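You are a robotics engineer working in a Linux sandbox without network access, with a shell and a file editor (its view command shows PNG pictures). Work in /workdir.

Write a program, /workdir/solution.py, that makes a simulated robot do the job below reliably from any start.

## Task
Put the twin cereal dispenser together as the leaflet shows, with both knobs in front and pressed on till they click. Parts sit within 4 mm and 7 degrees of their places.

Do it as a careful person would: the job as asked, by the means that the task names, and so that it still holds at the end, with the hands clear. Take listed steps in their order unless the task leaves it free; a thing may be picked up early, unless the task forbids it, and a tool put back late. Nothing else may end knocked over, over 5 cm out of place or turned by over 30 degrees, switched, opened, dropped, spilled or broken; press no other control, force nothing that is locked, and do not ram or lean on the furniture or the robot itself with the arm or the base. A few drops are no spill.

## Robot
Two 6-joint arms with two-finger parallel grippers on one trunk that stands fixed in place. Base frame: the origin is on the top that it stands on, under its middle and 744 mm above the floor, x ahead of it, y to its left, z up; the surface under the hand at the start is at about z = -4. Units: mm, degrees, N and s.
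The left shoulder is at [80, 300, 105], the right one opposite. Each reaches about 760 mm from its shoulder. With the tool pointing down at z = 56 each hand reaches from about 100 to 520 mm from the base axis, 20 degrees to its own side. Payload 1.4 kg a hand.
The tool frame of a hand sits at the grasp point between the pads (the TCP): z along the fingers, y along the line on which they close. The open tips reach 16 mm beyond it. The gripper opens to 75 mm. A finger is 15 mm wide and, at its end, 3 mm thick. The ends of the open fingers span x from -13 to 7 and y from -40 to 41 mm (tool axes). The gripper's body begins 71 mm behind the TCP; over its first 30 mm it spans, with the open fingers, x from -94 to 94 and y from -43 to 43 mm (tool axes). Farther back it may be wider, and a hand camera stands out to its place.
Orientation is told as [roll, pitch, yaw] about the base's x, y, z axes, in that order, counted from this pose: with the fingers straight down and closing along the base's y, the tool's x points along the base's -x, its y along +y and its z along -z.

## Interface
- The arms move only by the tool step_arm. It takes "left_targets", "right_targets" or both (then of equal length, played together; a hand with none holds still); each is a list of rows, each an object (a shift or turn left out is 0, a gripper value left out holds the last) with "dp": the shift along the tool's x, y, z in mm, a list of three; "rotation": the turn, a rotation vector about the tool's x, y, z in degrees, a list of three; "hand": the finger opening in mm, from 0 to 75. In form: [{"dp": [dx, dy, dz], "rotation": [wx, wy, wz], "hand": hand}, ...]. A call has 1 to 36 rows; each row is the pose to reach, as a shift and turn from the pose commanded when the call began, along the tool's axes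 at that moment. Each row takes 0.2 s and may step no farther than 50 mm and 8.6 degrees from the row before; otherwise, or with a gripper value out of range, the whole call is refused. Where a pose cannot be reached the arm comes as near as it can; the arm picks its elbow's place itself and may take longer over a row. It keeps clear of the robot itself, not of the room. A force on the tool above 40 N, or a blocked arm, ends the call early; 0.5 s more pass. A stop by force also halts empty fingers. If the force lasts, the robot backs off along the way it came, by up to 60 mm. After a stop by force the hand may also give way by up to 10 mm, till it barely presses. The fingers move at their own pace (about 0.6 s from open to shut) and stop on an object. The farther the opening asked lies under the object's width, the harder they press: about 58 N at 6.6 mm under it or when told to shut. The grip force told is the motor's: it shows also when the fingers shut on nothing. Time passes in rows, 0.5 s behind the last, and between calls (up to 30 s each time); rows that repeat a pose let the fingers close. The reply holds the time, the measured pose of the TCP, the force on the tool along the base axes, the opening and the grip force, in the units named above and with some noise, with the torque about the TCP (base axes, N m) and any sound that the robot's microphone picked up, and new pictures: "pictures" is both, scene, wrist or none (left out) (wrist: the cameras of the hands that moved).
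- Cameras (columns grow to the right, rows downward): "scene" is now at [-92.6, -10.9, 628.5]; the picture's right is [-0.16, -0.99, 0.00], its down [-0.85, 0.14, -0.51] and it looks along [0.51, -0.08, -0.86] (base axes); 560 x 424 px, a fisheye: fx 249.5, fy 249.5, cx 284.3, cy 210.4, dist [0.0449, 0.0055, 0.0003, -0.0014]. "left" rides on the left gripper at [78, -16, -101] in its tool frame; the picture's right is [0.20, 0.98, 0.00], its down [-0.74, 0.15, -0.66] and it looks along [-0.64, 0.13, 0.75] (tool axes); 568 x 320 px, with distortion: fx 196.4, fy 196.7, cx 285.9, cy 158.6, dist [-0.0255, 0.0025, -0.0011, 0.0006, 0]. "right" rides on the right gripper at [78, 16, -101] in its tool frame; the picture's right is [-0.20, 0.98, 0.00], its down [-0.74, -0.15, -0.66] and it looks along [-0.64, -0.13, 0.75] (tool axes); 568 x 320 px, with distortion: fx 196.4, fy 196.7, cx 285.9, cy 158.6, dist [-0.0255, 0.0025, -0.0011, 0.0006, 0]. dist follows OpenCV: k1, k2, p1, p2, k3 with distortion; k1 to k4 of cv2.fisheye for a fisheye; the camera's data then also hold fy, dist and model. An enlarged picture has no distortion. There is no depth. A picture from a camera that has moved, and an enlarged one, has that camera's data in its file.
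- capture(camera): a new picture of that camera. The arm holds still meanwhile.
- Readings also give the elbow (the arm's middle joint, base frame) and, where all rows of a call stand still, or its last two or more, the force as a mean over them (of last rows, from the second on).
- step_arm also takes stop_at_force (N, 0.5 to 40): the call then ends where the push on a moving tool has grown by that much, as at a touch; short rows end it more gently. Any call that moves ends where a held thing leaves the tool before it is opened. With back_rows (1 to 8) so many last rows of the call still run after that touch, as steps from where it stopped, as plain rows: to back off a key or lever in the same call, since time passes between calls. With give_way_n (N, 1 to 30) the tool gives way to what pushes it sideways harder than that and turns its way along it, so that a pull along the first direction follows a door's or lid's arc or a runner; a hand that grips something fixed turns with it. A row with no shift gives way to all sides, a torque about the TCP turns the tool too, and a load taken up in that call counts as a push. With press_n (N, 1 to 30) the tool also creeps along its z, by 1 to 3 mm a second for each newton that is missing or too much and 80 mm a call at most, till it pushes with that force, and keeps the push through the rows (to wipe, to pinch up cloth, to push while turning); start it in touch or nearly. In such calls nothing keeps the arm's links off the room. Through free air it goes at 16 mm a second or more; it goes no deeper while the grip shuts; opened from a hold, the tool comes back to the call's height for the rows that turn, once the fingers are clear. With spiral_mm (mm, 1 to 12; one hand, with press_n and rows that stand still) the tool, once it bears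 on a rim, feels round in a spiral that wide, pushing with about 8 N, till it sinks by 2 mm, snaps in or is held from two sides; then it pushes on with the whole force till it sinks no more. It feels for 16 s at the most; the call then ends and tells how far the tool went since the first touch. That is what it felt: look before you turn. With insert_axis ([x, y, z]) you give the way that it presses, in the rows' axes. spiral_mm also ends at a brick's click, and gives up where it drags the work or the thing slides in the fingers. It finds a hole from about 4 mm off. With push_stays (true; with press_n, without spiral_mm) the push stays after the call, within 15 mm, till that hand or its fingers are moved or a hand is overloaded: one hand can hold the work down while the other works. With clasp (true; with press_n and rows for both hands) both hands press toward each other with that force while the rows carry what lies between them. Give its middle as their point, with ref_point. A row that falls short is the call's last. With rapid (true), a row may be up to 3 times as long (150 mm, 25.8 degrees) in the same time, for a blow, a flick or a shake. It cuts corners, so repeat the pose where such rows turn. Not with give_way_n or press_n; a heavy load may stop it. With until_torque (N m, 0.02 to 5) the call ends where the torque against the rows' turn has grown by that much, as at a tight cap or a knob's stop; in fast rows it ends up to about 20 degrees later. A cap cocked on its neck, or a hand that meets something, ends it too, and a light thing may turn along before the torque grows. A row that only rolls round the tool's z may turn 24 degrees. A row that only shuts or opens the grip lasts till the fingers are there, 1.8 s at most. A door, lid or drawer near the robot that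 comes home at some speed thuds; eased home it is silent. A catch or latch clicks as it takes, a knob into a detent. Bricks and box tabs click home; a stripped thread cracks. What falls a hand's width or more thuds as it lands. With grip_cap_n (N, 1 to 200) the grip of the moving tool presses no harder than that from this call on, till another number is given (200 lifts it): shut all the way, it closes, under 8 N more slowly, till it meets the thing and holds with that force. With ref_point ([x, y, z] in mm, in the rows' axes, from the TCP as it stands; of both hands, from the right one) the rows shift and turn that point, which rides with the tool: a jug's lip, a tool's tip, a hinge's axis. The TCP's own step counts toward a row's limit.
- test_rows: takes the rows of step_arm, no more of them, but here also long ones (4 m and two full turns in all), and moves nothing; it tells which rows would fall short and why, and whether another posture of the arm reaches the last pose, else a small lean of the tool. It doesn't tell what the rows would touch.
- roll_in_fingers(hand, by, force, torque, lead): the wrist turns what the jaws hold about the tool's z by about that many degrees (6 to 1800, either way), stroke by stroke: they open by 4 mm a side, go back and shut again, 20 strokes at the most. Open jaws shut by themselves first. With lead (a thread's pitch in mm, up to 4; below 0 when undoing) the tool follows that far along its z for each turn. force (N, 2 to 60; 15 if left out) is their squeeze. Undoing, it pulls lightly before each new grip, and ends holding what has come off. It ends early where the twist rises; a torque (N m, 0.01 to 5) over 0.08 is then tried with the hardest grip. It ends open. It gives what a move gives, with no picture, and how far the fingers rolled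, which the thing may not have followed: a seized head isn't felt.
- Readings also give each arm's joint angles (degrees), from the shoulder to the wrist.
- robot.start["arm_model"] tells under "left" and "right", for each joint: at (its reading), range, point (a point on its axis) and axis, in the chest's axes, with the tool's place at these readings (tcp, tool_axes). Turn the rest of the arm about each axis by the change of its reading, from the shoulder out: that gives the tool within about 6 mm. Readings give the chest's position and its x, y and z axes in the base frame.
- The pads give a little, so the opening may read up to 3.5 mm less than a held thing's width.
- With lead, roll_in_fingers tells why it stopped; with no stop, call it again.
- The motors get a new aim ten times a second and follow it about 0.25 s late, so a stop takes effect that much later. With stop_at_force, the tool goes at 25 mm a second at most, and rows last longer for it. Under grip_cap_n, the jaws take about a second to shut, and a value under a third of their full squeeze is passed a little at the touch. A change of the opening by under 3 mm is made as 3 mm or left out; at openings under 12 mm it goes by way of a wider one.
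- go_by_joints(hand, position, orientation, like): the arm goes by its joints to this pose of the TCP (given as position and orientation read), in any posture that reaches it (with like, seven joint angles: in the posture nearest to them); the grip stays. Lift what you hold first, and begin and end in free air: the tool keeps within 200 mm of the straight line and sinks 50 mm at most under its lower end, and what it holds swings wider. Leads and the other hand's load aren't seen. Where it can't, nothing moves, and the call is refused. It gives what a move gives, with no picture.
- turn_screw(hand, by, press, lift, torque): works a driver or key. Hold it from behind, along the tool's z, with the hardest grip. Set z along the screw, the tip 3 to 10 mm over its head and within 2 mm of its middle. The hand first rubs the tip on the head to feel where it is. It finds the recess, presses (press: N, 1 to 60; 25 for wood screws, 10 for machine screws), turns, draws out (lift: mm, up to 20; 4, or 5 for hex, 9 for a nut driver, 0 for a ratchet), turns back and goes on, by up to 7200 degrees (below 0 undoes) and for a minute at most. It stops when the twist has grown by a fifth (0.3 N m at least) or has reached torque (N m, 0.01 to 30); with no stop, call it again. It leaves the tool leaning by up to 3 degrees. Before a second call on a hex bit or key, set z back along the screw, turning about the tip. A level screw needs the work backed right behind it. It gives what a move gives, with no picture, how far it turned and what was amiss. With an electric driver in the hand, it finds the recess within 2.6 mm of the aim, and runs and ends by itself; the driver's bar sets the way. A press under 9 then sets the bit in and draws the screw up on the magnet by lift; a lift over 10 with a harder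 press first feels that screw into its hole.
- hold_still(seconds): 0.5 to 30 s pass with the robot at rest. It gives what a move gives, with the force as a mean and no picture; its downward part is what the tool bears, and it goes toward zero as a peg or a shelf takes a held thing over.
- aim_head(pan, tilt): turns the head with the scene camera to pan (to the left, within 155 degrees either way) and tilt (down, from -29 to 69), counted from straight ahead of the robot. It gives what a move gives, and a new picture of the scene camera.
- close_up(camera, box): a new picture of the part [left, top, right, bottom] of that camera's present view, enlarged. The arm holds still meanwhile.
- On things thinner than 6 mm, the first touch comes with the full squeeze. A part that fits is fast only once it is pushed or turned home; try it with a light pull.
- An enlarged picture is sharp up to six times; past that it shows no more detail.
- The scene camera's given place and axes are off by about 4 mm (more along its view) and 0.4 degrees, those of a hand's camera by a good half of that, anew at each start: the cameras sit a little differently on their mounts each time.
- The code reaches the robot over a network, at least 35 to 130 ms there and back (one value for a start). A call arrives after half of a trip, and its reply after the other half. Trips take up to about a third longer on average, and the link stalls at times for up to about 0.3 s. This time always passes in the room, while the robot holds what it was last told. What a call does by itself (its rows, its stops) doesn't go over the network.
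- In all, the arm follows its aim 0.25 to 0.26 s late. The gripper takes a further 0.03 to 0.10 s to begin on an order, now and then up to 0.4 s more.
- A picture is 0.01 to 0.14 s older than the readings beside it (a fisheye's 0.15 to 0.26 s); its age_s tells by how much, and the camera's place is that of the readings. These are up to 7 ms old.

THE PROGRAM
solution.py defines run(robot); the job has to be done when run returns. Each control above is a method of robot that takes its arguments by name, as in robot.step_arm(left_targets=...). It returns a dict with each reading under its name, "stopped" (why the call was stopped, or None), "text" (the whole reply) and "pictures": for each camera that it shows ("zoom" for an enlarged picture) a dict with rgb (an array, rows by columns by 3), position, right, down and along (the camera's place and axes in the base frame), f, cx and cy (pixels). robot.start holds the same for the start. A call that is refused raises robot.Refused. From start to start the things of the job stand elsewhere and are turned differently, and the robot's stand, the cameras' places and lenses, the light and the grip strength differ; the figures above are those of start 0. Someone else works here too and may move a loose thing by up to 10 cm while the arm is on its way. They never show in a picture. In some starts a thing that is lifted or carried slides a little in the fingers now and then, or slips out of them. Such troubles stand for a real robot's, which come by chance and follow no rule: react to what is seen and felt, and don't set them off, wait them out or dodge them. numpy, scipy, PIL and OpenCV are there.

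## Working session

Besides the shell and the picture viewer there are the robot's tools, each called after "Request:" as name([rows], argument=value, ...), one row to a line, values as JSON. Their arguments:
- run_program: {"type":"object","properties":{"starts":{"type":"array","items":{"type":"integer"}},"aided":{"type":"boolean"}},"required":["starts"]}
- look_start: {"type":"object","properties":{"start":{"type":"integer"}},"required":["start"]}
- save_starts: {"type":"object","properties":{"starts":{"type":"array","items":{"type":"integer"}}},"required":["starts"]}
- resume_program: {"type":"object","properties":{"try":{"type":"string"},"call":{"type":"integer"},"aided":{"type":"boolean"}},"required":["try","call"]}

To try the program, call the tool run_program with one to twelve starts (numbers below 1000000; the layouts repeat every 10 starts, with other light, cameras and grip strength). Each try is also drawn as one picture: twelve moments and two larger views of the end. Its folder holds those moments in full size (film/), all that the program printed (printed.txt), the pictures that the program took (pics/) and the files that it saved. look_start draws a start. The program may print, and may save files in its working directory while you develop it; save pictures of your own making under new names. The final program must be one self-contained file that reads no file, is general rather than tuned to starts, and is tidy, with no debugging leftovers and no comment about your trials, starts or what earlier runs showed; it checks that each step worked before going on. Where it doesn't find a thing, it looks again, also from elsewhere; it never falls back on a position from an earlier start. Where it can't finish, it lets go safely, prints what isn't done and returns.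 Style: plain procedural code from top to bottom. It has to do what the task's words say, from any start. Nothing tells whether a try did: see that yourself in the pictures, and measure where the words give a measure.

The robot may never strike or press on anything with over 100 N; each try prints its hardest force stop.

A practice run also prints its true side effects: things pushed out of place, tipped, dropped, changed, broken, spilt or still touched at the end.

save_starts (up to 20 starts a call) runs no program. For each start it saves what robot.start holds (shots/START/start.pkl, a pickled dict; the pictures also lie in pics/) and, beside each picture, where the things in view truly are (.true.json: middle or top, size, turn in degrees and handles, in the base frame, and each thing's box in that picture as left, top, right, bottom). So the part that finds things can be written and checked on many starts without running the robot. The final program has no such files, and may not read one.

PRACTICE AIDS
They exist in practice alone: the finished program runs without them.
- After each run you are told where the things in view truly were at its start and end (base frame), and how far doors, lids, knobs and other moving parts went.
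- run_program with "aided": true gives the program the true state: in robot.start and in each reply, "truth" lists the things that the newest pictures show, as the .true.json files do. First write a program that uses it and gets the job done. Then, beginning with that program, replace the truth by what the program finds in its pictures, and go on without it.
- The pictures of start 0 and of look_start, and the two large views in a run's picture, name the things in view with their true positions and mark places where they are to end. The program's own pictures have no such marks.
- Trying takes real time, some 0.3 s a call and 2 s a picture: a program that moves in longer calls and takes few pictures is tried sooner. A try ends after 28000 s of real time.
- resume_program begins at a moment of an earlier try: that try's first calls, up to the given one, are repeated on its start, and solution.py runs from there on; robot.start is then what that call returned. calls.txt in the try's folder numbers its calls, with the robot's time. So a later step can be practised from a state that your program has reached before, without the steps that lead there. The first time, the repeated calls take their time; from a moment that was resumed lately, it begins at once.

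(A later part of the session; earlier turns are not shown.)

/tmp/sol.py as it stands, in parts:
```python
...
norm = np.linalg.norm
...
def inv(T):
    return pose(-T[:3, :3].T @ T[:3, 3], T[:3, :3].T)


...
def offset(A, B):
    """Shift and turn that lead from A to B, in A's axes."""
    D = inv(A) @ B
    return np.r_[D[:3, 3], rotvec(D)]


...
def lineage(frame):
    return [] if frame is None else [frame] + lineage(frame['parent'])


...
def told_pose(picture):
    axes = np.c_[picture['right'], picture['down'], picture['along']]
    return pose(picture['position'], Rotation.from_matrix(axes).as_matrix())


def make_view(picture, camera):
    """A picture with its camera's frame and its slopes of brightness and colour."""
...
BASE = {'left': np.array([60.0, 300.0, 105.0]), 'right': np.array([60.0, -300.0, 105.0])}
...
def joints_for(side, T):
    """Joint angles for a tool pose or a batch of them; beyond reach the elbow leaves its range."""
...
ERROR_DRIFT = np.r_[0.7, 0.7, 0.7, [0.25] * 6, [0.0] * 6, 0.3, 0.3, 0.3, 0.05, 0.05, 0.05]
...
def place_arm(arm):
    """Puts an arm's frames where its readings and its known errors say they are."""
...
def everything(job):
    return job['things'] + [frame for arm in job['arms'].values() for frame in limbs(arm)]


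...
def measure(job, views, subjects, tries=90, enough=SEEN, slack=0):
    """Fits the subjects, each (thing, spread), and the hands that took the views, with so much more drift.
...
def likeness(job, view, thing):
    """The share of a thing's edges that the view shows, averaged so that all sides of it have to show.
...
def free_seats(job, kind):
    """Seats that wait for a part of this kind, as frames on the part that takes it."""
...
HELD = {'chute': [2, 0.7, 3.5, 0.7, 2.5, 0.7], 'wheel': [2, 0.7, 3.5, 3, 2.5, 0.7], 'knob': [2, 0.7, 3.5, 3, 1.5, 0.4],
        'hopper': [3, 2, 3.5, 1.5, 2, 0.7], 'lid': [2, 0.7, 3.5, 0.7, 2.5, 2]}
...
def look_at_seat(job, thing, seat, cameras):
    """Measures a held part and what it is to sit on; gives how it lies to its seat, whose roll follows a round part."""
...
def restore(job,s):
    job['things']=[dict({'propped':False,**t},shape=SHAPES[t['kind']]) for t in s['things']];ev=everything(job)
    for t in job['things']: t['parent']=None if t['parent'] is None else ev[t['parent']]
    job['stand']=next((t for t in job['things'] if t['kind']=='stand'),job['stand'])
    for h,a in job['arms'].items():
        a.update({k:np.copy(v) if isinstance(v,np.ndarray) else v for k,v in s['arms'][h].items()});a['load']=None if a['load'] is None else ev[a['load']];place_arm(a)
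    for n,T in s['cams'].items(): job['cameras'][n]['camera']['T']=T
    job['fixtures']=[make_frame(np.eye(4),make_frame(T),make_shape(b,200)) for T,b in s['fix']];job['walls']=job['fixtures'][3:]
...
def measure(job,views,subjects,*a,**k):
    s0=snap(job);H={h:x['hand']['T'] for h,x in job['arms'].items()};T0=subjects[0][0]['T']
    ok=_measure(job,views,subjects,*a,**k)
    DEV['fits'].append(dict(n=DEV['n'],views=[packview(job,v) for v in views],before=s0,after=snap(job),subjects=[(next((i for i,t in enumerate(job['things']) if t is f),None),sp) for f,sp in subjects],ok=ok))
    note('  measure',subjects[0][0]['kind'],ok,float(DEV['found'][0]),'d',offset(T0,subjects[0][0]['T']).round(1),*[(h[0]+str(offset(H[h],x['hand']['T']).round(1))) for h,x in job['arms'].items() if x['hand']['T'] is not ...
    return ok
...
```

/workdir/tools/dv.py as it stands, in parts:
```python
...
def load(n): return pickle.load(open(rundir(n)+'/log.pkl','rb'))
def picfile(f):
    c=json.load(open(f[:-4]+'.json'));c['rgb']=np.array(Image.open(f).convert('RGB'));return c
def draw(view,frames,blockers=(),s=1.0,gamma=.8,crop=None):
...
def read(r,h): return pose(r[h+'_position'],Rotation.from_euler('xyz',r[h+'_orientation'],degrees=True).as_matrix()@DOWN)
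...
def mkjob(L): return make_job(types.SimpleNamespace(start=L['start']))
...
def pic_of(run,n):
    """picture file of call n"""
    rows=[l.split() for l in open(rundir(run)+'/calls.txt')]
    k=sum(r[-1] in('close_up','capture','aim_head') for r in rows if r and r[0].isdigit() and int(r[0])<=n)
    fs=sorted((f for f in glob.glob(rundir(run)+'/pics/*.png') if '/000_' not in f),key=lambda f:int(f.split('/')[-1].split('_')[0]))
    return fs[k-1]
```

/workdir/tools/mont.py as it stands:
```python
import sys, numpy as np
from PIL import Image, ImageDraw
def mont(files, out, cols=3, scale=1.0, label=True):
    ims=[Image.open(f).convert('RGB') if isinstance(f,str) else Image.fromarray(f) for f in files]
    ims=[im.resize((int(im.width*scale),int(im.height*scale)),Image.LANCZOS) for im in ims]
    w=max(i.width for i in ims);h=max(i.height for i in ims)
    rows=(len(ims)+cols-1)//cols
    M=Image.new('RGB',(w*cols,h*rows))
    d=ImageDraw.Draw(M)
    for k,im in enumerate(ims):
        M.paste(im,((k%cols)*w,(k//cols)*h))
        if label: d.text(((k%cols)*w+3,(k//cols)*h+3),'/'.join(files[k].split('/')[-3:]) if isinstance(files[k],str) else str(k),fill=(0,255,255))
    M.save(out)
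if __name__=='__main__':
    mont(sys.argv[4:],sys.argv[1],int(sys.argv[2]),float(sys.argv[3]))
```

Request:
run_program(starts=[418,508,518,528,538,548], aided=true)

```text
start 418: the program ran to its end; ended at 648 s after 476 calls; force stops 0; side effects: none; picture: runs/036_start418/film.png
truly, at the start (base frame, mm): dispenser stand middle [380.0, 36.0, 53.0], turned -100.0 degrees; dispenser chute middle [357.0, 251.0, 27.0], turned -123.0 degrees; paddle wheel middle [225.0, 333.0, 17.0], turned -94.0 degrees; cereal hopper middle [497.0, 258.0, 71.0], turned -111.0 degrees; hopper lid middle [533.0, 425.0, 13.0], turned -94.0 degrees; dispenser chute middle [323.0, -166.0, 27.0], turned -121.0 degrees; paddle wheel middle [138.0, -113.0, 17.0], turned -115.0 degrees; cereal hopper middle [463.0, -211.0, 71.0], turned -108.0 degrees; hopper lid middle [286.0, -360.0, 13.0], turned -132.0 degrees; dispenser knob middle [425.0, 466.0, 13.0], turned -68.0 degrees; dispenser knob middle [233.0, -224.0, 13.0], turned -77.0 degrees; oatmeal box middle [623.0, -393.0, 81.0], turned -105.0 degrees; oatmeal box middle [584.0, -538.0, 81.0], turned -105.0 degrees
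truly, at the end (base frame, mm): dispenser stand middle [380.0, 36.0, 53.0], turned -100.0 degrees; dispenser chute middle [384.0, 101.0, 122.0], turned -100.0 degrees; paddle wheel middle [378.0, 102.0, 136.0], turned -100.0 degrees; cereal hopper middle [497.0, 258.0, 71.0], turned -111.0 degrees; hopper lid middle [533.0, 425.0, 13.0], turned -94.0 degrees; dispenser chute middle [362.0, -25.0, 122.0], turned -100.0 degrees; paddle wheel middle [356.0, -24.0, 136.0], turned -100.0 degrees; cereal hopper middle [463.0, -211.0, 71.0], turned -108.0 degrees; hopper lid middle [286.0, -360.0, 13.0], turned -132.0 degrees; dispenser knob middle [339.0, 110.0, 136.0], turned -100.0 degrees; dispenser knob middle [316.0, -17.0, 136.0], turned -100.0 degrees

start 508: the program ran to its end; ended at 3396 s after 10527 calls; force stops 0; side effects: none; picture: runs/036_start508/film.png
truly, at the start (base frame, mm): dispenser stand middle [380.0, 36.0, 53.0], turned -100.0 degrees; dispenser chute middle [357.0, 251.0, 28.0], turned -123.0 degrees; paddle wheel middle [225.0, 333.0, 18.0], turned -94.0 degrees; cereal hopper middle [497.0, 258.0, 72.0], turned -111.0 degrees; hopper lid middle [533.0, 425.0, 13.0], turned -94.0 degrees; dispenser chute middle [323.0, -166.0, 28.0], turned -121.0 degrees; paddle wheel middle [138.0, -113.0, 18.0], turned -115.0 degrees; cereal hopper middle [463.0, -211.0, 72.0], turned -108.0 degrees; hopper lid middle [286.0, -360.0, 13.0], turned -132.0 degrees; dispenser knob middle [425.0, 466.0, 13.0], turned -68.0 degrees; dispenser knob middle [233.0, -224.0, 13.0], turned -77.0 degrees; oatmeal box middle [623.0, -393.0, 82.0], turned -105.0 degrees; oatmeal box middle [584.0, -538.0, 82.0], turned -105.0 degrees
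truly, at the end (base frame, mm): dispenser stand middle [380.0, 36.0, 53.0], turned -100.0 degrees; dispenser chute middle [384.0, 101.0, 123.0], turned -100.0 degrees; paddle wheel middle [376.0, 103.0, 137.0], turned -100.0 degrees; cereal hopper middle [497.0, 258.0, 72.0], turned -111.0 degrees; dispenser chute middle [361.0, -25.0, 123.0], turned -100.0 degrees; paddle wheel middle [355.0, -23.0, 137.0], turned -100.0 degrees; cereal hopper middle [463.0, -211.0, 72.0], turned -108.0 degrees; hopper lid middle [286.0, -360.0, 13.0], turned -132.0 degrees; dispenser knob middle [587.0, 281.0, 9.0], turned 171.0 degrees; dispenser knob middle [267.0, -63.0, 16.0], turned 25.0 degrees; cereal dispenser leaflet middle [716.0, 282.0, 130.0], turned -114.0 degrees
Trying again: the left arm stopped: stopped in row 17 (left hand): the held thing left the tool; the commanded pose is now the measured one.
Trying again: a knob is not where it was.
Trying again: the right arm stopped: stopped in row 9 (right hand): the held thing left the tool; the commanded pose is now the measured one.
Trying again: the right arm stopped: stopped in row 14 (right hand): the held thing left the tool; the commanded pose is now the measured one.
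Trying again: a knob lay so that no hand could take it.
Trying again: a knob lay so that no hand could take it.
Trying again: a knob lay so that no hand could take it.
Trying again: a knob is not where it was.
Trying again: a knob is not where it was.
Trying again: a knob lay so that no hand could take it.
Trying again: a knob lay so that no hand could take it.
Trying again: a knob lay so that no hand could take it.
Trying again: a knob is not where it was.
Trying again: a knob lay so that no hand could take it.
Trying again: a knob is not where it was.
Trying again: a knob lay so that no hand could take it.
Trying again: a knob is not where it was.
Trying again: a knob is not where it was.
  -0.   -179.29]
38 27s WRONG hopper [463.0, -211.0, 72.0] [10.93 11.66  0.    0.    0.   89.68]
38 27s WRONG lid [286.0, -360.0, 13.0] [ 7.44 14.52  0.    0.    0.   90.24]
38 27s WRONG knob [233.0, -224.0, 13.0] [14.77  2.54 -0.    0.    0.   -0.88]
10527 3396s EXC Traceback (most recent call last):
  File "solution.py", line 1789, in run
    try: dev_run(robot)
         ~~~~~~~^^^^^^^
  File "solution.py", line 1802, in dev_run
    for kind in ('chute','wheel','knob'): assemble(job,kind)
                                          ~~~~~~~~^^^^^^^^^^
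  File "solution.py", line 1707, in assemble
    raise Failure(f'a {kind} could not be seated')
<run_path>.Failure: a knob could not be seated

start 518: the program ran to its end; ended at 875 s after 749 calls; force stops 0; side effects: none; picture: runs/036_start518/film.png
truly, at the start (base frame, mm): dispenser stand middle [380.0, 36.0, 56.0], turned -100.0 degrees; dispenser chute middle [357.0, 251.0, 30.0], turned -123.0 degrees; paddle wheel middle [225.0, 333.0, 20.0], turned -94.0 degrees; cereal hopper middle [497.0, 258.0, 74.0], turned -111.0 degrees; hopper lid middle [533.0, 425.0, 16.0], turned -94.0 degrees; dispenser chute middle [323.0, -166.0, 30.0], turned -121.0 degrees; paddle wheel middle [138.0, -113.0, 20.0], turned -115.0 degrees; cereal hopper middle [463.0, -211.0, 74.0], turned -108.0 degrees; hopper lid middle [286.0, -360.0, 16.0], turned -132.0 degrees; dispenser knob middle [425.0, 466.0, 15.0], turned -68.0 degrees; dispenser knob middle [233.0, -224.0, 15.0], turned -77.0 degrees; oatmeal box middle [623.0, -393.0, 84.0], turned -105.0 degrees; oatmeal box middle [584.0, -538.0, 84.0], turned -105.0 degrees
truly, at the end (base frame, mm): dispenser stand middle [380.0, 36.0, 56.0], turned -100.0 degrees; dispenser chute middle [384.0, 101.0, 125.0], turned -100.0 degrees; paddle wheel middle [378.0, 103.0, 139.0], turned -100.0 degrees; cereal hopper middle [497.0, 258.0, 74.0], turned -111.0 degrees; hopper lid middle [533.0, 425.0, 16.0], turned -94.0 degrees; dispenser chute middle [361.0, -26.0, 125.0], turned -99.0 degrees; paddle wheel middle [355.0, -24.0, 139.0], turned -99.0 degrees; cereal hopper middle [463.0, -211.0, 74.0], turned -108.0 degrees; hopper lid middle [286.0, -360.0, 16.0], turned -132.0 degrees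; dispenser knob middle [339.0, 110.0, 139.0], turned -100.0 degrees; dispenser knob middle [316.0, -18.0, 139.0], turned -99.0 degrees
Trying again: the right arm stopped: stopped in row 7 (right hand): the held thing left the tool; the commanded pose is now the measured one.

start 528: the program ran to its end; ended at 773 s after 623 calls; force stops 0; side effects: none; picture: runs/036_start528/film.png
truly, at the start (base frame, mm): dispenser stand middle [380.0, 36.0, 54.0], turned -100.0 degrees; dispenser chute middle [357.0, 251.0, 28.0], turned -123.0 degrees; paddle wheel middle [225.0, 333.0, 18.0], turned -94.0 degrees; cereal hopper middle [497.0, 258.0, 72.0], turned -111.0 degrees; hopper lid middle [533.0, 425.0, 14.0], turned -94.0 degrees; dispenser chute middle [323.0, -166.0, 28.0], turned -121.0 degrees; paddle wheel middle [138.0, -113.0, 18.0], turned -115.0 degrees; cereal hopper middle [463.0, -211.0, 72.0], turned -108.0 degrees; hopper lid middle [286.0, -360.0, 14.0], turned -132.0 degrees; dispenser knob middle [425.0, 466.0, 13.0], turned -68.0 degrees; dispenser knob middle [233.0, -224.0, 13.0], turned -77.0 degrees; oatmeal box middle [623.0, -393.0, 82.0], turned -105.0 degrees; oatmeal box middle [584.0, -538.0, 82.0], turned -105.0 degrees
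truly, at the end (base frame, mm): dispenser stand middle [380.0, 36.0, 54.0], turned -100.0 degrees; dispenser chute middle [384.0, 101.0, 123.0], turned -101.0 degrees; paddle wheel middle [378.0, 102.0, 137.0], turned -101.0 degrees; cereal hopper middle [497.0, 258.0, 72.0], turned -111.0 degrees; hopper lid middle [533.0, 425.0, 14.0], turned -94.0 degrees; dispenser chute middle [361.0, -26.0, 123.0], turned -100.0 degrees; paddle wheel middle [355.0, -25.0, 137.0], turned -100.0 degrees; cereal hopper middle [463.0, -211.0, 72.0], turned -108.0 degrees; hopper lid middle [286.0, -360.0, 14.0], turned -132.0 degrees; dispenser knob middle [339.0, 110.0, 137.0], turned -101.0 degrees; dispenser knob middle [316.0, -18.0, 137.0], turned -100.0 degrees

start 538: the program ran to its end; ended at 660 s after 501 calls; force stops 0; side effects: none; picture: runs/036_start538/film.png
truly, at the start (base frame, mm): dispenser stand middle [380.0, 36.0, 50.0], turned -100.0 degrees; dispenser chute middle [357.0, 251.0, 25.0], turned -123.0 degrees; paddle wheel middle [225.0, 333.0, 15.0], turned -94.0 degrees; cereal hopper middle [497.0, 258.0, 69.0], turned -111.0 degrees; hopper lid middle [533.0, 425.0, 10.0], turned -94.0 degrees; dispenser chute middle [323.0, -166.0, 25.0], turned -121.0 degrees; paddle wheel middle [138.0, -113.0, 15.0], turned -115.0 degrees; cereal hopper middle [463.0, -211.0, 69.0], turned -108.0 degrees; hopper lid middle [286.0, -360.0, 10.0], turned -132.0 degrees; dispenser knob middle [425.0, 466.0, 10.0], turned -68.0 degrees; dispenser knob middle [233.0, -224.0, 10.0], turned -77.0 degrees; oatmeal box middle [623.0, -393.0, 79.0], turned -105.0 degrees; oatmeal box middle [584.0, -538.0, 79.0], turned -105.0 degrees
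truly, at the end (base frame, mm): dispenser stand middle [380.0, 36.0, 50.0], turned -100.0 degrees; dispenser chute middle [384.0, 101.0, 120.0], turned -101.0 degrees; paddle wheel middle [378.0, 102.0, 134.0], turned -101.0 degrees; cereal hopper middle [497.0, 258.0, 69.0], turned -111.0 degrees; hopper lid middle [533.0, 425.0, 10.0], turned -94.0 degrees; dispenser chute middle [361.0, -25.0, 120.0], turned -100.0 degrees; paddle wheel middle [355.0, -24.0, 134.0], turned -100.0 degrees; cereal hopper middle [463.0, -211.0, 69.0], turned -108.0 degrees; hopper lid middle [286.0, -360.0, 10.0], turned -132.0 degrees; dispenser knob middle [339.0, 110.0, 134.0], turned -101.0 degrees; dispenser knob middle [316.0, -17.0, 134.0], turned -100.0 degrees

start 548: the program ran to its end; ended at 722 s after 552 calls; force stops 0; side effects: none; picture: runs/036_start548/film.png
truly, at the start (base frame, mm): dispenser stand middle [380.0, 36.0, 53.0], turned -100.0 degrees; dispenser chute middle [357.0, 251.0, 27.0], turned -123.0 degrees; paddle wheel middle [225.0, 333.0, 17.0], turned -94.0 degrees; cereal hopper middle [497.0, 258.0, 71.0], turned -111.0 degrees; hopper lid middle [533.0, 425.0, 13.0], turned -94.0 degrees; dispenser chute middle [323.0, -166.0, 27.0], turned -121.0 degrees; paddle wheel middle [138.0, -113.0, 17.0], turned -115.0 degrees; cereal hopper middle [463.0, -211.0, 71.0], turned -108.0 degrees; hopper lid middle [286.0, -360.0, 13.0], turned -132.0 degrees; dispenser knob middle [425.0, 466.0, 13.0], turned -68.0 degrees; dispenser knob middle [233.0, -224.0, 13.0], turned -77.0 degrees; oatmeal box middle [623.0, -393.0, 81.0], turned -105.0 degrees; oatmeal box middle [584.0, -538.0, 81.0], turned -105.0 degrees
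truly, at the end (base frame, mm): dispenser stand middle [380.0, 36.0, 53.0], turned -100.0 degrees; dispenser chute middle [384.0, 101.0, 122.0], turned -100.0 degrees; paddle wheel middle [378.0, 102.0, 136.0], turned -101.0 degrees; cereal hopper middle [497.0, 258.0, 71.0], turned -111.0 degrees; hopper lid middle [533.0, 425.0, 13.0], turned -94.0 degrees; dispenser chute middle [361.0, -26.0, 122.0], turned -100.0 degrees; paddle wheel middle [355.0, -26.0, 136.0], turned -100.0 degrees; cereal hopper middle [463.0, -211.0, 71.0], turned -108.0 degrees; hopper lid middle [286.0, -360.0, 13.0], turned -132.0 degrees; dispenser knob middle [339.0, 110.0, 136.0], turned -101.0 degrees; dispenser knob middle [316.0, -19.0, 136.0], turned -100.0 degrees
```

```bash
cd /workdir; cp /tmp/solution_034.py solution.py; python3 - <<'E'
exec(open('tools/dv.py').read())
for n in (503,504,505): print(open(pic_of((35,418),n)[:-4]+'.json').read()[:600])
E
tools/n.sh 036_start418 'best_fit' | awk '/CHECKPOINT knob/{c++} c>=2' | cut -c1-200 | head -50; cat src/e_arm.py
```

```text
{"position": [142.5, 22.6, 164.8], "right": [0.3005, 0.9416, 0.1518], "down": [0.1023, -0.1902, 0.9764], "along": [0.9483, -0.2779, -0.1535], "f": 265.8, "cx": 281.7, "cy": 199.4, "age_s": 0.026}
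{"position": [-88.2, 12.6, 633.6], "right": [0.1736, -0.9848, 0.0], "down": [-0.8061, -0.1421, -0.5744], "along": [0.5657, 0.0997, -0.8186], "f": 1913.5, "cx": -11.9, "cy": 367.8, "age_s": 0.234}
{"position": [224.2, 286.5, 154.0], "right": [0.9424, 0.2948, -0.1578], "down": [0.0951, 0.2161, 0.9718], "along": [0.3206, -0.9308, 0.1756], "f": 590.4, "cx": 282.7, "cy": 326.3, "age_s": 0.029}
308 477s CHECKPOINT knob
396 492s plan knob right 7.30 10.00 [232. -220.] [217. 105. 17.]
399 510s measure knob True 0.43 d [0.2 -0.6 0. 0. 0. 0.5] r[-0.3 0.6 1.1 -0.2 -0.2 0. ]
400 513s glide 1 [0.42 -0.69 -1.5 ] sag [0.2 -0.44 -0.28 -0.04 -0.09 0.18]
401 513s measure knob True 0.51 d [-0.2 -0.1 0. 0. 0. 0.2] r[-0.2 -0.1 0.3 0. -0. -0.1]
402 516s glide 1 [0.46 0.74 0.57] sag [0.37 -0.32 -0.24 0.03 0.3 0.36]
403 516s measure knob True 0.53 d [-0.4 -0.5 0. 0. 0. -0.5] r[0. -0. 0.5 0. 0. -0.1]
404 518s gap 0 37.10
406 520s measure knob True 0.52 d [-0.8 0.2 0.2 -0.7 0.6 0.1] r[0.7 0. -0.9 -0.1 -0.1 0.1]
409 532s measure knob True 0.46 d [0.3 -0.4 -0.5 0.5 0.4 0. ] r[3.4 2.2 3.8 0.4 0.9 0.3]
411 537s glide 2 [-1.05 -0.24 0.29] sag [-0.06 0.02 -0.42 0.17 0.09 -0.03]
414 542s gap 50.40 50.10
415 544s CHECKPOINT knob
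425 555s plan knob right 12.33 45.00 [220. 107.] [316. -14. 141.]
429 566s measure knob True 0.48 d [-2. -0. 0. 0. 0. 0.7] r[0.3 -3. 0.9 -0.2 0.3 -0.9]
430 568s glide 1 [-1.38 -0.2 -2.51] sag [-0.1 -0.03 -0.35 0.11 -0.18 -0.07]
431 568s measure knob True 0.52 d [-0.9 0.2 0. 0. 0. -1.2] r[0.3 -0.3 -0.1 0.1 0. 0.1]
432 571s glide 1 [-0.18 -0.02 -0.29] sag [-0.04 -0.13 -0.21 -0.09 -0.01 -0.11]
433 571s measure knob True 0.51 d [-1. 0.9 0. 0. 0. -0.1] r[0.2 0.4 -0.1 -0. -0. 0.1]
434 573s gap 0 37.10
436 575s measure knob True 0.50 d [0.1 0.3 -0.4 -0.4 0.1 0. ] r[0.2 0.5 0.4 0. 0. -0. ]
440 594s watching True [-5. -14. 110. 72. 54. 75.]
443 594s measure knob True 0.48 d [2.2 0.1 -0.7 -0.8 -0.3 0. ] l[3.2 3.5 -3.5 -2. 1.1 0.7] r[-0.2 1.2 -0.4 0.3 0.2 0.2]
445 599s glide 2 [0.23 0.87 0.08] sag [0.07 -0.15 -0.36 0.15 0.16 -0.02]
448 599s measure knob True 0.47 d [0.3 -0. 0. -0.1 -0.1 0. ] l[-0. -0.2 0.2 -0. -0. 0. ] r[0.9 0.9 -1.9 -0.4 -0. -0.1]
448 599s line_up knob [-9.09 1.55 1.02 -0. 0.01 0.21]
451 605s glide 3 [0.28 -0.28 0.1 ] sag [0.04 -0.23 0.07 0.1 -0.07 0.03]
454 605s measure knob True 0.45 d [0.3 0. -0. -0.8 -0.1 -0. ] l[0. 0.1 0. 0. 0. 0. ] r[0.2 -0.1 -0.2 0.1 -0. 0. ]
454 605s line_up knob [0.04 -0.32 0.1 -0. 0.01 -0.4 ]
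454 605s CHECKPOINT lined
455 610s down knob [-1.42 0.99 -0.24 -0.24 0.75 0.51] [-4.4 -0.9 1.7]
458 610s measure knob True 0.46 d [0. -0.1 -0.2 0.3 -0.1 -0.1] l[0.1 0.1 -0. 0. -0. 0. ] r[-0.1 0.9 -0.5 -0.2 -0. -0.1]
458 610s short 2.71
459 612s press 6 [0.4 -0.42 -0.37] [-4.3 1.2 3.8]
460 614s press 8 [0.8 -0.43 -0.47] [-6.8 0.9 5.9]
461 615s press 10 [1.3 -0.75 -0.53] [-7.1 0.9 6.4]
462 616s press 12 [2.09 -1.07 -0.9 ] [-9.8 2. 7.7]
463 617s press 14 [2.38 -1.28 -1.18] [-11.2 2.2 10.2]
464 618s press 16 [2.39 -1.59 -1.27] [-12.6 1.9 11.6]
465 619s REPLY step_arm None {'heard': 'snap'}
465 619s press 18 [3.28 -1.81 -1.08] [-16.7 3.2 14.4]
468 624s gap 50.40 49.90
472 626s measure stand True 0.68 d [0.1 0. 0. 0. 0. 0. ] l[0. 0.1 0.1 0. -0. 0. ] r[-0.9 -1.4 1.7 0.4 0.1 0.3]
472 626s seated knob [-1.01 -0.19 0.24 2.56 0.07 -0.45] 0.47 0.40
476 648s real 810 cpu 126

# ---------------------------------------------------------------- the arms

BASE = {'left': np.array([60.0, 300.0, 105.0]), 'right': np.array([60.0, -300.0, 105.0])}
OTHER = {'left': 'right', 'right': 'left'}
JOINT_AXES = (2, 1, 1, 1, 0, 2)
LINKS = np.array([[20, 0, 0], [0, 0, 264], [-60, 0, 245], [0, 0, 74], [0, 0, 0], [44, 0, 166.4]])
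LIMITS = np.array([[-140, 140], [-88, 118], [14, 175], [-88, 88], [-88, 88], [-118, 118]], float)
MASSES = np.triu(np.ones((6, 7))) * [0, 0, 1.2, 1.0, 0, 0.5, 0.5]


def link_poses(side, angles):
    """Poses of the six links, each at its joint, and of the tool; angles may be a batch."""
    angles = np.radians(angles)
    T, poses = pose(BASE[side]), []
    for k, axis in enumerate(JOINT_AXES):
        i, j = (axis + 1) % 3, (axis + 2) % 3
        turn = np.tile(np.eye(4), angles.shape[:-1] + (1, 1))
        turn[..., i, i] = turn[..., j, j] = np.cos(angles[..., k])
        turn[..., j, i], turn[..., i, j] = np.sin(angles[..., k]), -np.sin(angles[..., k])
        poses.append(T @ turn)
        T = poses[-1] @ pose(LINKS[k])
    return np.stack(poses + [T], axis=-3)


def forward(side, angles):
    return link_poses(side, angles)[..., 6, :, :]


def joint_axes(links):
    return np.stack([links[..., k, :3, axis] for k, axis in enumerate(JOINT_AXES)], axis=-2)


def joints_for(side, T):
    """Joint angles for a tool pose or a batch of them; beyond reach the elbow leaves its range."""
    R = T[..., :3, :3]
    wrist = T[..., :3, 3] - R @ LINKS[5] - BASE[side]
    heading = np.arctan2(wrist[..., 1], wrist[..., 0])
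    c, s = np.cos(heading)[..., None], np.sin(heading)[..., None]
    ahead, aside = c * R[..., 0, :] + s * R[..., 1, :], c * R[..., 1, :] - s * R[..., 0, :]
    pitch = np.arctan2(ahead[..., 2], R[..., 2, 2]) % (2 * np.pi)
    out = norm(wrist[..., :2], axis=-1) - LINKS[0, 0] - LINKS[3, 2] * np.sin(pitch)
    up = wrist[..., 2] - LINKS[3, 2] * np.cos(pitch)
    upper, fore = norm(LINKS[1]), norm(LINKS[2])
    bend = np.arccos(np.clip((out ** 2 + up ** 2 - upper ** 2 - fore ** 2) / (2 * upper * fore), -1, 1))
    shoulder = np.arctan2(out, up) - np.arctan2(fore * np.sin(bend), upper + fore * np.cos(bend))
    elbow = bend - np.arctan2(LINKS[2, 0], LINKS[2, 2])
    return np.degrees(np.stack([heading, shoulder, elbow, pitch - shoulder - elbow,
                                -np.arcsin(np.clip(aside[..., 2], -1, 1)),
                                np.arctan2(aside[..., 0], aside[..., 1])], axis=-1))


def joint_room(angles):
    """Degrees left to the nearest joint limit; a straight elbow and a wrist over the base count as limits."""
    room = np.minimum(angles - LIMITS[:, 0], LIMITS[:, 1] - angles).min(-1)
    pitches = np.radians(np.cumsum(angles[..., 1:4], axis=-1))
    wrist_ahead = LINKS[0, 0] + np.sin(pitches) @ LINKS[1:4, 2] + np.cos(pitches) @ LINKS[1:4, 0]
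    return np.min([room, (angles[..., 2] - 22) / 3, (wrist_ahead - 50) / 3], axis=0)


def joint_errors(side, errors, angles):
    """How far the joints truly are from these motor angles, through their zeros and the weight on them."""
    links = link_poses(side, angles)
    origins = links[..., :3, 3]
    levers = MASSES @ origins - MASSES.sum(1)[:, None] * origins[..., :6, :]
    moments = np.cross(levers, joint_axes(links))[..., 2] / [1, 1000, 600, 150, 80, 30]
    return errors[3:9] + errors[9:15] * moments


def true_pose(side, errors, angles):
    """The tool's pose for motor angles, given errors of base, joint zeros, joint flex and tool."""
    return pose(errors[:3]) @ moved(forward(side, angles + joint_errors(side, errors, angles)), errors[15:])


def motor_angles(arm, postures):
    """What the motors read when the arm truly has these postures."""
    side, errors = arm['side'], arm['errors']
    joints = joints_for(side, pose(-errors[:3]) @ forward(side, postures) @ inv(pose(errors[15:18], errors[18:])))
    return joints - joint_errors(side, errors, joints - joint_errors(side, errors, joints))


def finger_shape(sign):
    levels = [box(xs, ys, (z,)) for xs, ys, z in (
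        ((-6.1, 5.4), (0, 2.8), 14.5), ((-26.8, 6.8), (0, 6.45), -12.6), ((-53, 6.8), (2.1, 18.7), -42),
        ((-94, 8), (3, 29), -60), ((-94, 8), (3, 29), -73))]
    bodies = [np.vstack(part) * [1, sign, 1] for part in (levels[:2], levels[1:3], levels[2:])]
    return dict(make_shape(bodies, 2), grown=1.0)


def palm_shape(side):
    camera = box((-11, 11), (-13, 13), (-11, 11)) @ rot([0, 40, 0]) + [88, -18 if side == 'left' else 18, -108]
    bodies = [np.vstack([camera, [-15, 0, -120]]), box((-95, 10), (-49, 49), (-96, -72)),
              box((-95, -74), (-17, 17), (-121, -96)), np.vstack([ring(32, -96, 8), ring(32, -205, 8)]) - [44, 0, 0]]
    return dict(make_shape(bodies, 6, clear=(0,)), grown=3.0)


def link_shapes():
    motor = np.vstack([ring(34, -36, 12), ring(34, 36, 12)])[:, [0, 2, 1]]
    bodies = [[np.vstack([ring(38, -105, 12), ring(38, -30, 12)]), motor + LINKS[0]],
              [np.vstack([motor, motor + LINKS[1]])],
              [box((-90, 33), (-40, 40), (-33, 33)), box((-90, -30), (-35, 35), (0, 275))],
              [box((-32, 32), (-35, 35), (-30, 60)), box((-110, -20), (-33, 33), (40, 110))]]
    return [dict(make_shape(link, 10), grown=8.0) for link in bodies]
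```

```bash
cd /workdir; cat > dev/t30.py <<'E'
exec(open('tools/dv.py').read())
note=lambda *a:print('   ',*a)
L=load((36,418));job=mkjob(L);R=(35,418)
mounts={h:job['cameras'][h]['camera']['T'].copy() for h in BASE}
f=[f for f in L['fits'] if f['n']==443][0]
def view_of(n,cam):
    p=picfile(pic_of(R,n))
    if cam in BASE:
        a=job['arms'][cam];a['angles']=joints_for(cam,told_pose(p)@inv(mounts[cam]));place_arm(a)
    return make_view(p,job['cameras'][cam]['camera'])
def setup():
    restore(job,f['before']);arm=job['arms']['right'];th=arm['load']
    v=view_of(498,'right');print(measure(job,[v],[(th,2*np.array(HELD['knob']))],200),likeness(job,v,th))
    return th,free_seats(job,'knob')[0]
if __name__=='__main__':
    th,seat=setup();ims=[]
    for n in (503,507,518):
        vs=[view_of(n,'right'),view_of(n+1,'scene'),view_of(n+2,'left')]
        if n==503: ims+=[draw(v,job['things'],everything(job),s=1.1,gamma=.7) for v in vs[::2]]
        views_of_seat=lambda *a:vs
        H={h:a['hand']['T'] for h,a in job['arms'].items()}
        print(n,look_at_seat(job,th,seat,None),[offset(H[h],a['hand']['T']) for h,a in job['arms'].items()])
        print('   ',np.array([[likeness(job,v,t) for t in [th]+lineage(seat['parent'])] for v in vs]).ravel())
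        if n<518: ims+=[draw(v,job['things'],everything(job),s=1.1,gamma=.7) for v in vs[::2]]
    mont(ims,'v/a.png',2)
E
python3 dev/t30.py
```

```text
True 0.49378115770504166
503 [-43.82   1.30   2.03   0.00   0.86   0.13] [array([ 2.41,  5.79, -3.46, -1.16,  1.01,  0.54]), array([ 0.05,  2.08, -0.99,  0.35,  0.32,  0.29])]
    [ 0.35  0.22  0.43  0.68  0.00  0.00  0.00  0.46  0.52  0.37  0.52  0.36]
507 [-21.75   1.47   2.33  -0.00  -0.17   0.94] [array([ 0.02, -0.02, -0.01,  0.02, -0.02, -0.00]), array([ 0.94,  1.36, -1.64, -0.26, -0.11, -0.21])]
    [ 0.40  0.29  0.33  0.68  0.00  0.00  0.00  0.44  0.53  0.39  0.49  0.32]
518 [-15.45  -3.72  -1.23  -0.00   1.17   1.13] [array([ 0.07, -0.03,  0.12,  0.01,  0.01,  0.02]), array([ 0.51, -0.06, -0.82, -0.10,  0.05, -0.19])]
    [ 0.41  0.31  0.38  0.68  0.00  0.00  0.00  0.45  0.53  0.45  0.45  0.33]
```

View /workdir/v/a.png

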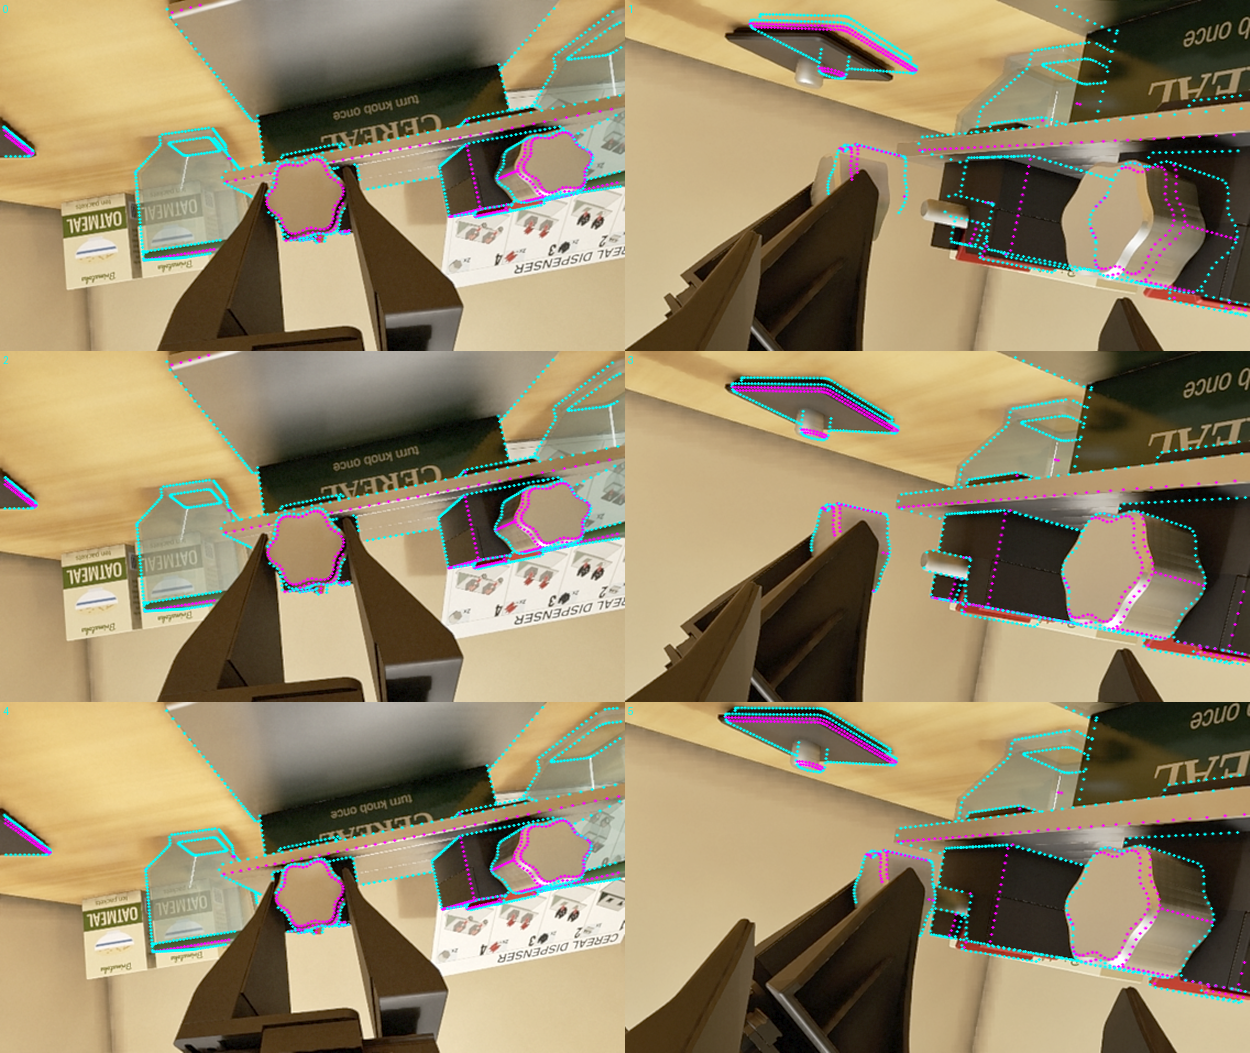

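```bash
cd /workdir; cat > dev/t31.py <<'E'
__name__='x';exec(open('dev/t30.py').read())
th,seat=setup();ims=[]
for n in (503,507,518,526,537,548,559,565,569,576,584,591,598,602,607,612,616,620,625,632,636,640,645,649,653,658,662,667,671,677,684,689,693):
    vs=[view_of(n,'right'),view_of(n+1,'scene'),view_of(n+2,'left')]
    views_of_seat=lambda *a:vs
    H={h:a['hand']['T'] for h,a in job['arms'].items()};a=job['arms']['right']
    print(n,look_at_seat(job,th,seat,None).round(1),a['angles'].round(1),(seat['parent']['T'][:3,3]).round(1),'%.2f'%likeness(job,vs[2],th),job['stand']['T'][:2,3].round(1))
    if n in(518,537,602,693): ims+=[draw(v,job['things'],everything(job),s=1.1,gamma=.6) for v in vs[2:]]
mont(ims,'v/a.png',2)
E
python3 dev/t31.py | sed 's/0 / /g; s/  */ /g'
```

```text
True 0.49378115770504166
503 [-43.8 1.3 2.0 0.0 0.9 0.10] [ 66.7 7.5 96.1 63.0 38.9 71.10] [ 1.5 0.1 45.10] 0.52 [ 380.1 40.30]
507 [-21.7 1.5 2.3 -0.0 -0.2 0.90] [ 62.5 7.8 96.0 59.1 37.6 65.70] [ 1.7 0.0 44.40] 0.53 [ 380.3 40.60]
518 [-15.4 -3.7 -1.2 -0.0 1.2 1.10] [ 60.3 7.7 96.2 58.5 35.4 63.00] [ 1.6 0.1 44.50] 0.53 [ 380.1 40.60]
526 [-15.3 -1.3 0.6 -0.0 1.0 1.20] [ 59.8 8.9 93.9 60.0 34.8 63.40] [ 2.1 0.3 44.40] 0.54 [ 380.1 40.60]
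537 [-12.6 0.9 3.6 -0.0 3.5 1.90] [ 58.6 9.5 92.5 60.3 32.9 62.40] [ 2.0 0.5 44.50] 0.54 [ 380.2 40.70]
548 [-10.3 -0.5 3.6 -0.0 1.1 0.00] [ 59.1 8.7 94.1 59.1 35.3 63.00] [ 1.6 0.5 44.40] 0.54 [ 380.3 40.70]
559 [-7.4 -0.4 3.1 0.0 0.2 0.30] [ 59.4 7.7 95.9 56.8 36.0 61.50] [ 1.3 0.5 44.50] 0.55 [ 380.4 40.60]
565 [-11.2 -2.2 3.5 0.0 0.5 1.50] [ 59.4 6.5 96.9 56.2 34.8 60.00] [ 1.3 0.5 44.50] 0.52 [ 380.2 40.50]
569 [-5.2 -1.7 5.8 0.0 3.1 3.50] [ 57.1 7.0 95.3 56.1 31.4 55.30] [ 1.0 0.5 44.60] 0.57 [ 380.3 40.60]
576 [-18.4 -2.5 4.7 -0.0 0.9 0.70] [ 60.7 7.4 95.4 59.3 35.7 62.30] [ 1.0 0.5 44.50] 0.52 [ 380.1 40.50]
584 [-12.4 -1.1 5.0 0.0 1.1 1.10] [ 59.7 7.6 95.2 58.2 34.9 60.30] [ 1.2 0.6 44.50] 0.53 [ 380.2 40.60]
591 [-11.9 -1.5 4.7 -0.0 1.1 1.80] [ 59.7 7.2 95.9 57.3 35.0 59.50] [ 1.2 0.6 44.40] 0.53 [ 380.1 40.40]
598 [-13.0 -1.9 5.6 0.0 1.2 1.40] [ 59.9 6.8 96.2 57.3 35.1 59.30] [ 0.8 0.6 44.50] 0.49 [ 380.0 40.40]
602 [-5.4 -1.5 6.4 -0.0 4.0 4.10] [ 57.3 7.3 94.8 56.8 31.2 54.10] [ 0.5 0.6 44.50] 0.57 [ 380.2 40.50]
607 [-18.7 -4.2 4.8 -0.0 0.6 1.80] [ 60.9 6.5 96.8 58.0 36.1 60.00] [ 1.0 0.7 44.40] 0.52 [ 380.4 40.70]
612 [-11.7 -3.3 4.6 -0.0 0.2 2.30] [ 60.0 6.8 96.8 56.6 36.0 58.70] [ 1.0 0.7 44.30] 0.54 [ 380.4 40.60]
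616 [-11.9 -3.7 4.6 0.0 0.5 2.60] [ 59.8 6.9 96.5 57.0 35.6 58.40] [ 1.0 0.7 44.40] 0.56 [ 380.3 40.50]
62 [-6.1 -4.2 5.9 0.0 2.5 6.40] [ 57.2 7.2 95.2 56.3 31.7 53.10] [ 1.7 0.8 44.30] 0.56 [ 380.2 40.50]
625 [-19.4 -3.6 3.7 -0.0 0.0 4.50] [ 61.0 7.1 96.0 58.1 36.1 59.00] [ 1.6 0.8 44.50] 0.51 [ 380.3 40.60]
632 [-13.1 -2.0 3.5 -0.0 -0.5 4.60] [ 60.3 7.9 95.6 57.3 36.4 58.00] [ 2.1 0.9 44.40] 0.51 [ 380.2 40.50]
636 [-12.2 -1.4 4.2 0.0 -0.3 4.30] [ 60.2 8.3 94.9 57.9 36.4 58.20] [ 2.0 0.8 44.30] 0.52 [ 380.4 40.60]
64 [-3.9 1.1 8.1 -0.0 2.5 5.00] [ 57.9 8.9 93.1 57.6 33.2 53.50] [ 1.9 0.8 44.40] 0.57 [ 380.2 40.50]
645 [-18.5 -1.8 5.7 0.0 -0.3 2.90] [ 61.5 8.5 94.4 59.9 37.6 60.40] [ 1.9 0.8 44.30] 0.51 [ 380.3 40.50]
649 [-12.2 -3.2 6.0 0.0 -0.2 3.80] [ 60.5 8.5 94.4 59.1 37.2 59.00] [ 1.5 0.7 44.30] 0.56 [ 380.2 40.50]
653 [-5.9 -2.3 7.1 0.0 2.2 6.60] [ 58.2 9.0 93.0 58.5 33.5 53.60] [ 1.3 0.7 44.20] 0.56 [ 380.1 40.40]
658 [-18.1 -3.6 3.4 -0.0 -0.5 2.80] [ 61.8 8.9 94.6 60.3 38.2 60.80] [ 1.5 0.7 44.10] 0.56 [ 380.1 40.40]
662 [-16.1 -2.3 2.9 -0.0 -1.0 2.30] [ 61.2 10.2 93.1 61.0 38.4 61.30] [ 2.2 0.7 43.90] 0.54 [ 380.4 40.60]
667 [-16.2 -3.2 1.8 -0.0 -1.8 2.30] [ 61.3 10.6 92.9 61.3 38.9 61.90] [ 1.4 0.6 43.80] 0.54 [ 380.3 40.50]
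671 [-7.8 -2.7 5.8 -0.0 0.9 4.50] [ 58.8 10.8 91.2 60.7 35.8 56.40] [ 1.6 0.7 43.80] 0.55 [ 380.4 40.80]
677 [-21.3 -5.7 3.9 0.0 -0.4 1.20] [ 61.8 11.8 90.4 65.5 38.8 64.40] [ 1.4 0.7 43.90] 0.56 [ 380.4 40.50]
684 [-17.1 -5.8 2.9 -0.0 -2.0 1.10] [ 61.7 11.6 91.3 64.2 40.1 63.80] [ 1.5 0.7 43.80] 0.55 [ 380.3 40.50]
689 [-15.9 -5.2 2.3 -0.0 -2.6 1.00] [ 61.7 11.8 91.4 63.8 40.6 64.10] [ 1.3 0.7 43.70] 0.53 [ 380.3 40.60]
693 [ 0.8 -8.4 -4.6 0.0 -1.0 3.80] [ 58.5 12.8 91.3 61.6 38.5 59.00] [ 0.5 0.7 43.60] 0.54 [ 380.6 40.70]
```

View /workdir/v/a.png

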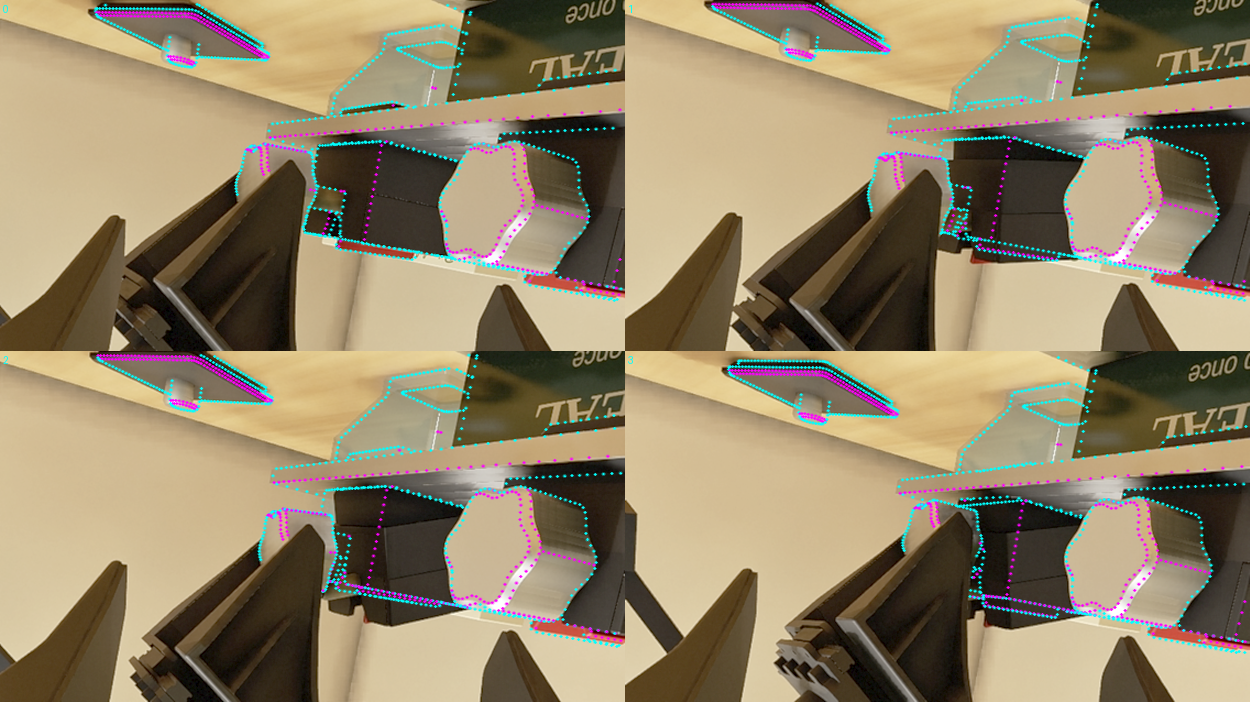

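```bash
cd /workdir; nproc; cat > dev/t32.py <<'E'
__name__='x';exec(open('dev/t30.py').read())
import io,contextlib
rng=np.random.default_rng(0)
def go(pert):
    with contextlib.redirect_stdout(io.StringIO()): th,seat=setup()
    vs=[view_of(503,'right'),view_of(504,'scene'),view_of(505,'left')]
    global views_of_seat
    views_of_seat=lambda *a:vs
    if pert is not None:
        for h,a in job['arms'].items():
            a['errors']=E[h]+pert*np.linalg.cholesky(a['doubt']+np.diag(ERROR_DRIFT**2))@rng.normal(size=21);place_arm(a)
    H=job['arms']['left']['hand']['T']
    m=look_at_seat(job,th,seat,None)
    return m,offset(H,job['arms']['left']['hand']['T']),[likeness(job,vs[2],t) for t in [th]+lineage(seat['parent'])]
m0,_,_=go(None);E={h:a['errors'].copy() for h,a in job['arms'].items()};HL=job['arms']['left']['hand']['T']
for p in (1,1.5):
    bad=0
    for k in range(25):
        m,d,l=go(p);e=offset(HL,job['arms']['left']['hand']['T'])
        if norm((m-m0)[:3])>1.5: bad+=1;print(p,(m-m0)[:3],e,np.array(l))
    print(p,'bad',bad,'of 25')
E
time python3 dev/t32.py; grep -h -A1 "'snap'" runs/02[3-8]*/notes.txt runs/036*/notes.txt | grep press | awk '{print $4}' | sort -n | uniq -c | tr '\n' ' '
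```

```text
2
1 [-3.90  0.82 -0.12] [ 0.72 -1.08  0.42 -0.73 -0.08  0.23] [ 0.21  0.40  0.51  0.50]
1 [ 1.58  0.66 -0.07] [ 0.68 -1.08  0.43 -0.73 -0.07  0.22] [ 0.53  0.49  0.52  0.50]
1 [ 1.55  0.60 -0.11] [ 0.80 -1.09  0.22 -0.73 -0.08  0.22] [ 0.53  0.49  0.53  0.50]
1 [ 1.52  0.40 -0.59] [ 0.63 -0.84  0.65 -0.69 -0.08  0.25] [ 0.48  0.49  0.51  0.49]
1 [ 1.58  0.59 -0.09] [ 0.74 -0.94  0.37 -0.71 -0.08  0.24] [ 0.53  0.49  0.53  0.50]
1 [ 1.51  0.52 -0.07] [ 0.73 -1.27  0.26 -0.75 -0.07  0.21] [ 0.53  0.49  0.53  0.50]
1 [ 1.58  0.66 -0.08] [ 0.73 -0.98  0.34 -0.71 -0.08  0.22] [ 0.53  0.49  0.52  0.50]
1 [-1.78  0.90 -0.31] [ 0.65 -0.96  0.50 -0.71 -0.07  0.23] [ 0.22  0.49  0.52  0.50]
1 [ 1.55  0.58 -0.09] [ 0.69 -1.07  0.40 -0.73 -0.08  0.22] [ 0.52  0.49  0.53  0.50]
1 [ 1.54  0.66 -0.06] [ 0.67 -1.02  0.48 -0.72 -0.08  0.23] [ 0.53  0.49  0.52  0.50]
1 [ 1.59  0.61 -0.05] [ 0.62 -1.04  0.51 -0.72 -0.07  0.21] [ 0.53  0.49  0.53  0.50]
1 [ 1.51  0.64 -0.07] [ 0.73 -1.10  0.34 -0.73 -0.08  0.22] [ 0.53  0.49  0.53  0.50]
1 [ 1.51  0.65 -0.07] [ 0.73 -1.12  0.34 -0.73 -0.08  0.22] [ 0.53  0.49  0.53  0.50]
1 [ 1.54  0.66 -0.05] [ 0.65 -1.01  0.46 -0.72 -0.07  0.22] [ 0.53  0.49  0.52  0.50]
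1 [ 1.52  0.66 -0.06] [ 0.75 -0.99  0.30 -0.72 -0.08  0.23] [ 0.53  0.49  0.53  0.50]
1 [-1.43  0.84 -0.34] [ 0.73 -1.05  0.38 -0.72 -0.08  0.23] [ 0.24  0.49  0.53  0.50]
1 [ 1.58  0.51 -0.07] [ 0.66 -0.96  0.51 -0.72 -0.08  0.23] [ 0.53  0.49  0.53  0.50]
1 bad 17 of 25
1.5 [-1.95  0.90 -0.31] [ 0.77 -1.10  0.32 -0.73 -0.08  0.22] [ 0.22  0.49  0.53  0.50]
1.5 [-3.10  0.91 -0.21] [ 0.66 -1.05  0.50 -0.73 -0.08  0.23] [ 0.20  0.49  0.53  0.50]
     11 16      46 18      23 20       8 22       1 24 Traceback (most recent call last):
  File "/workdir/dev/t32.py", line 19, in <module>
    m,d,l=go(p);e=offset(HL,job['arms']['left']['hand']['T'])
          ~~^^^
  File "/workdir/dev/t32.py", line 13, in go
    m=look_at_seat(job,th,seat,None)
  File "/workdir/src/j_job.py", line 238, in look_at_seat
    raise Setback(f"the {thing['kind']} is not to be seen at its seat")
x.Setback: the knob is not to be seen at its seat

real	0m41.708s
user	1m7.489s
sys	0m1.673s
```

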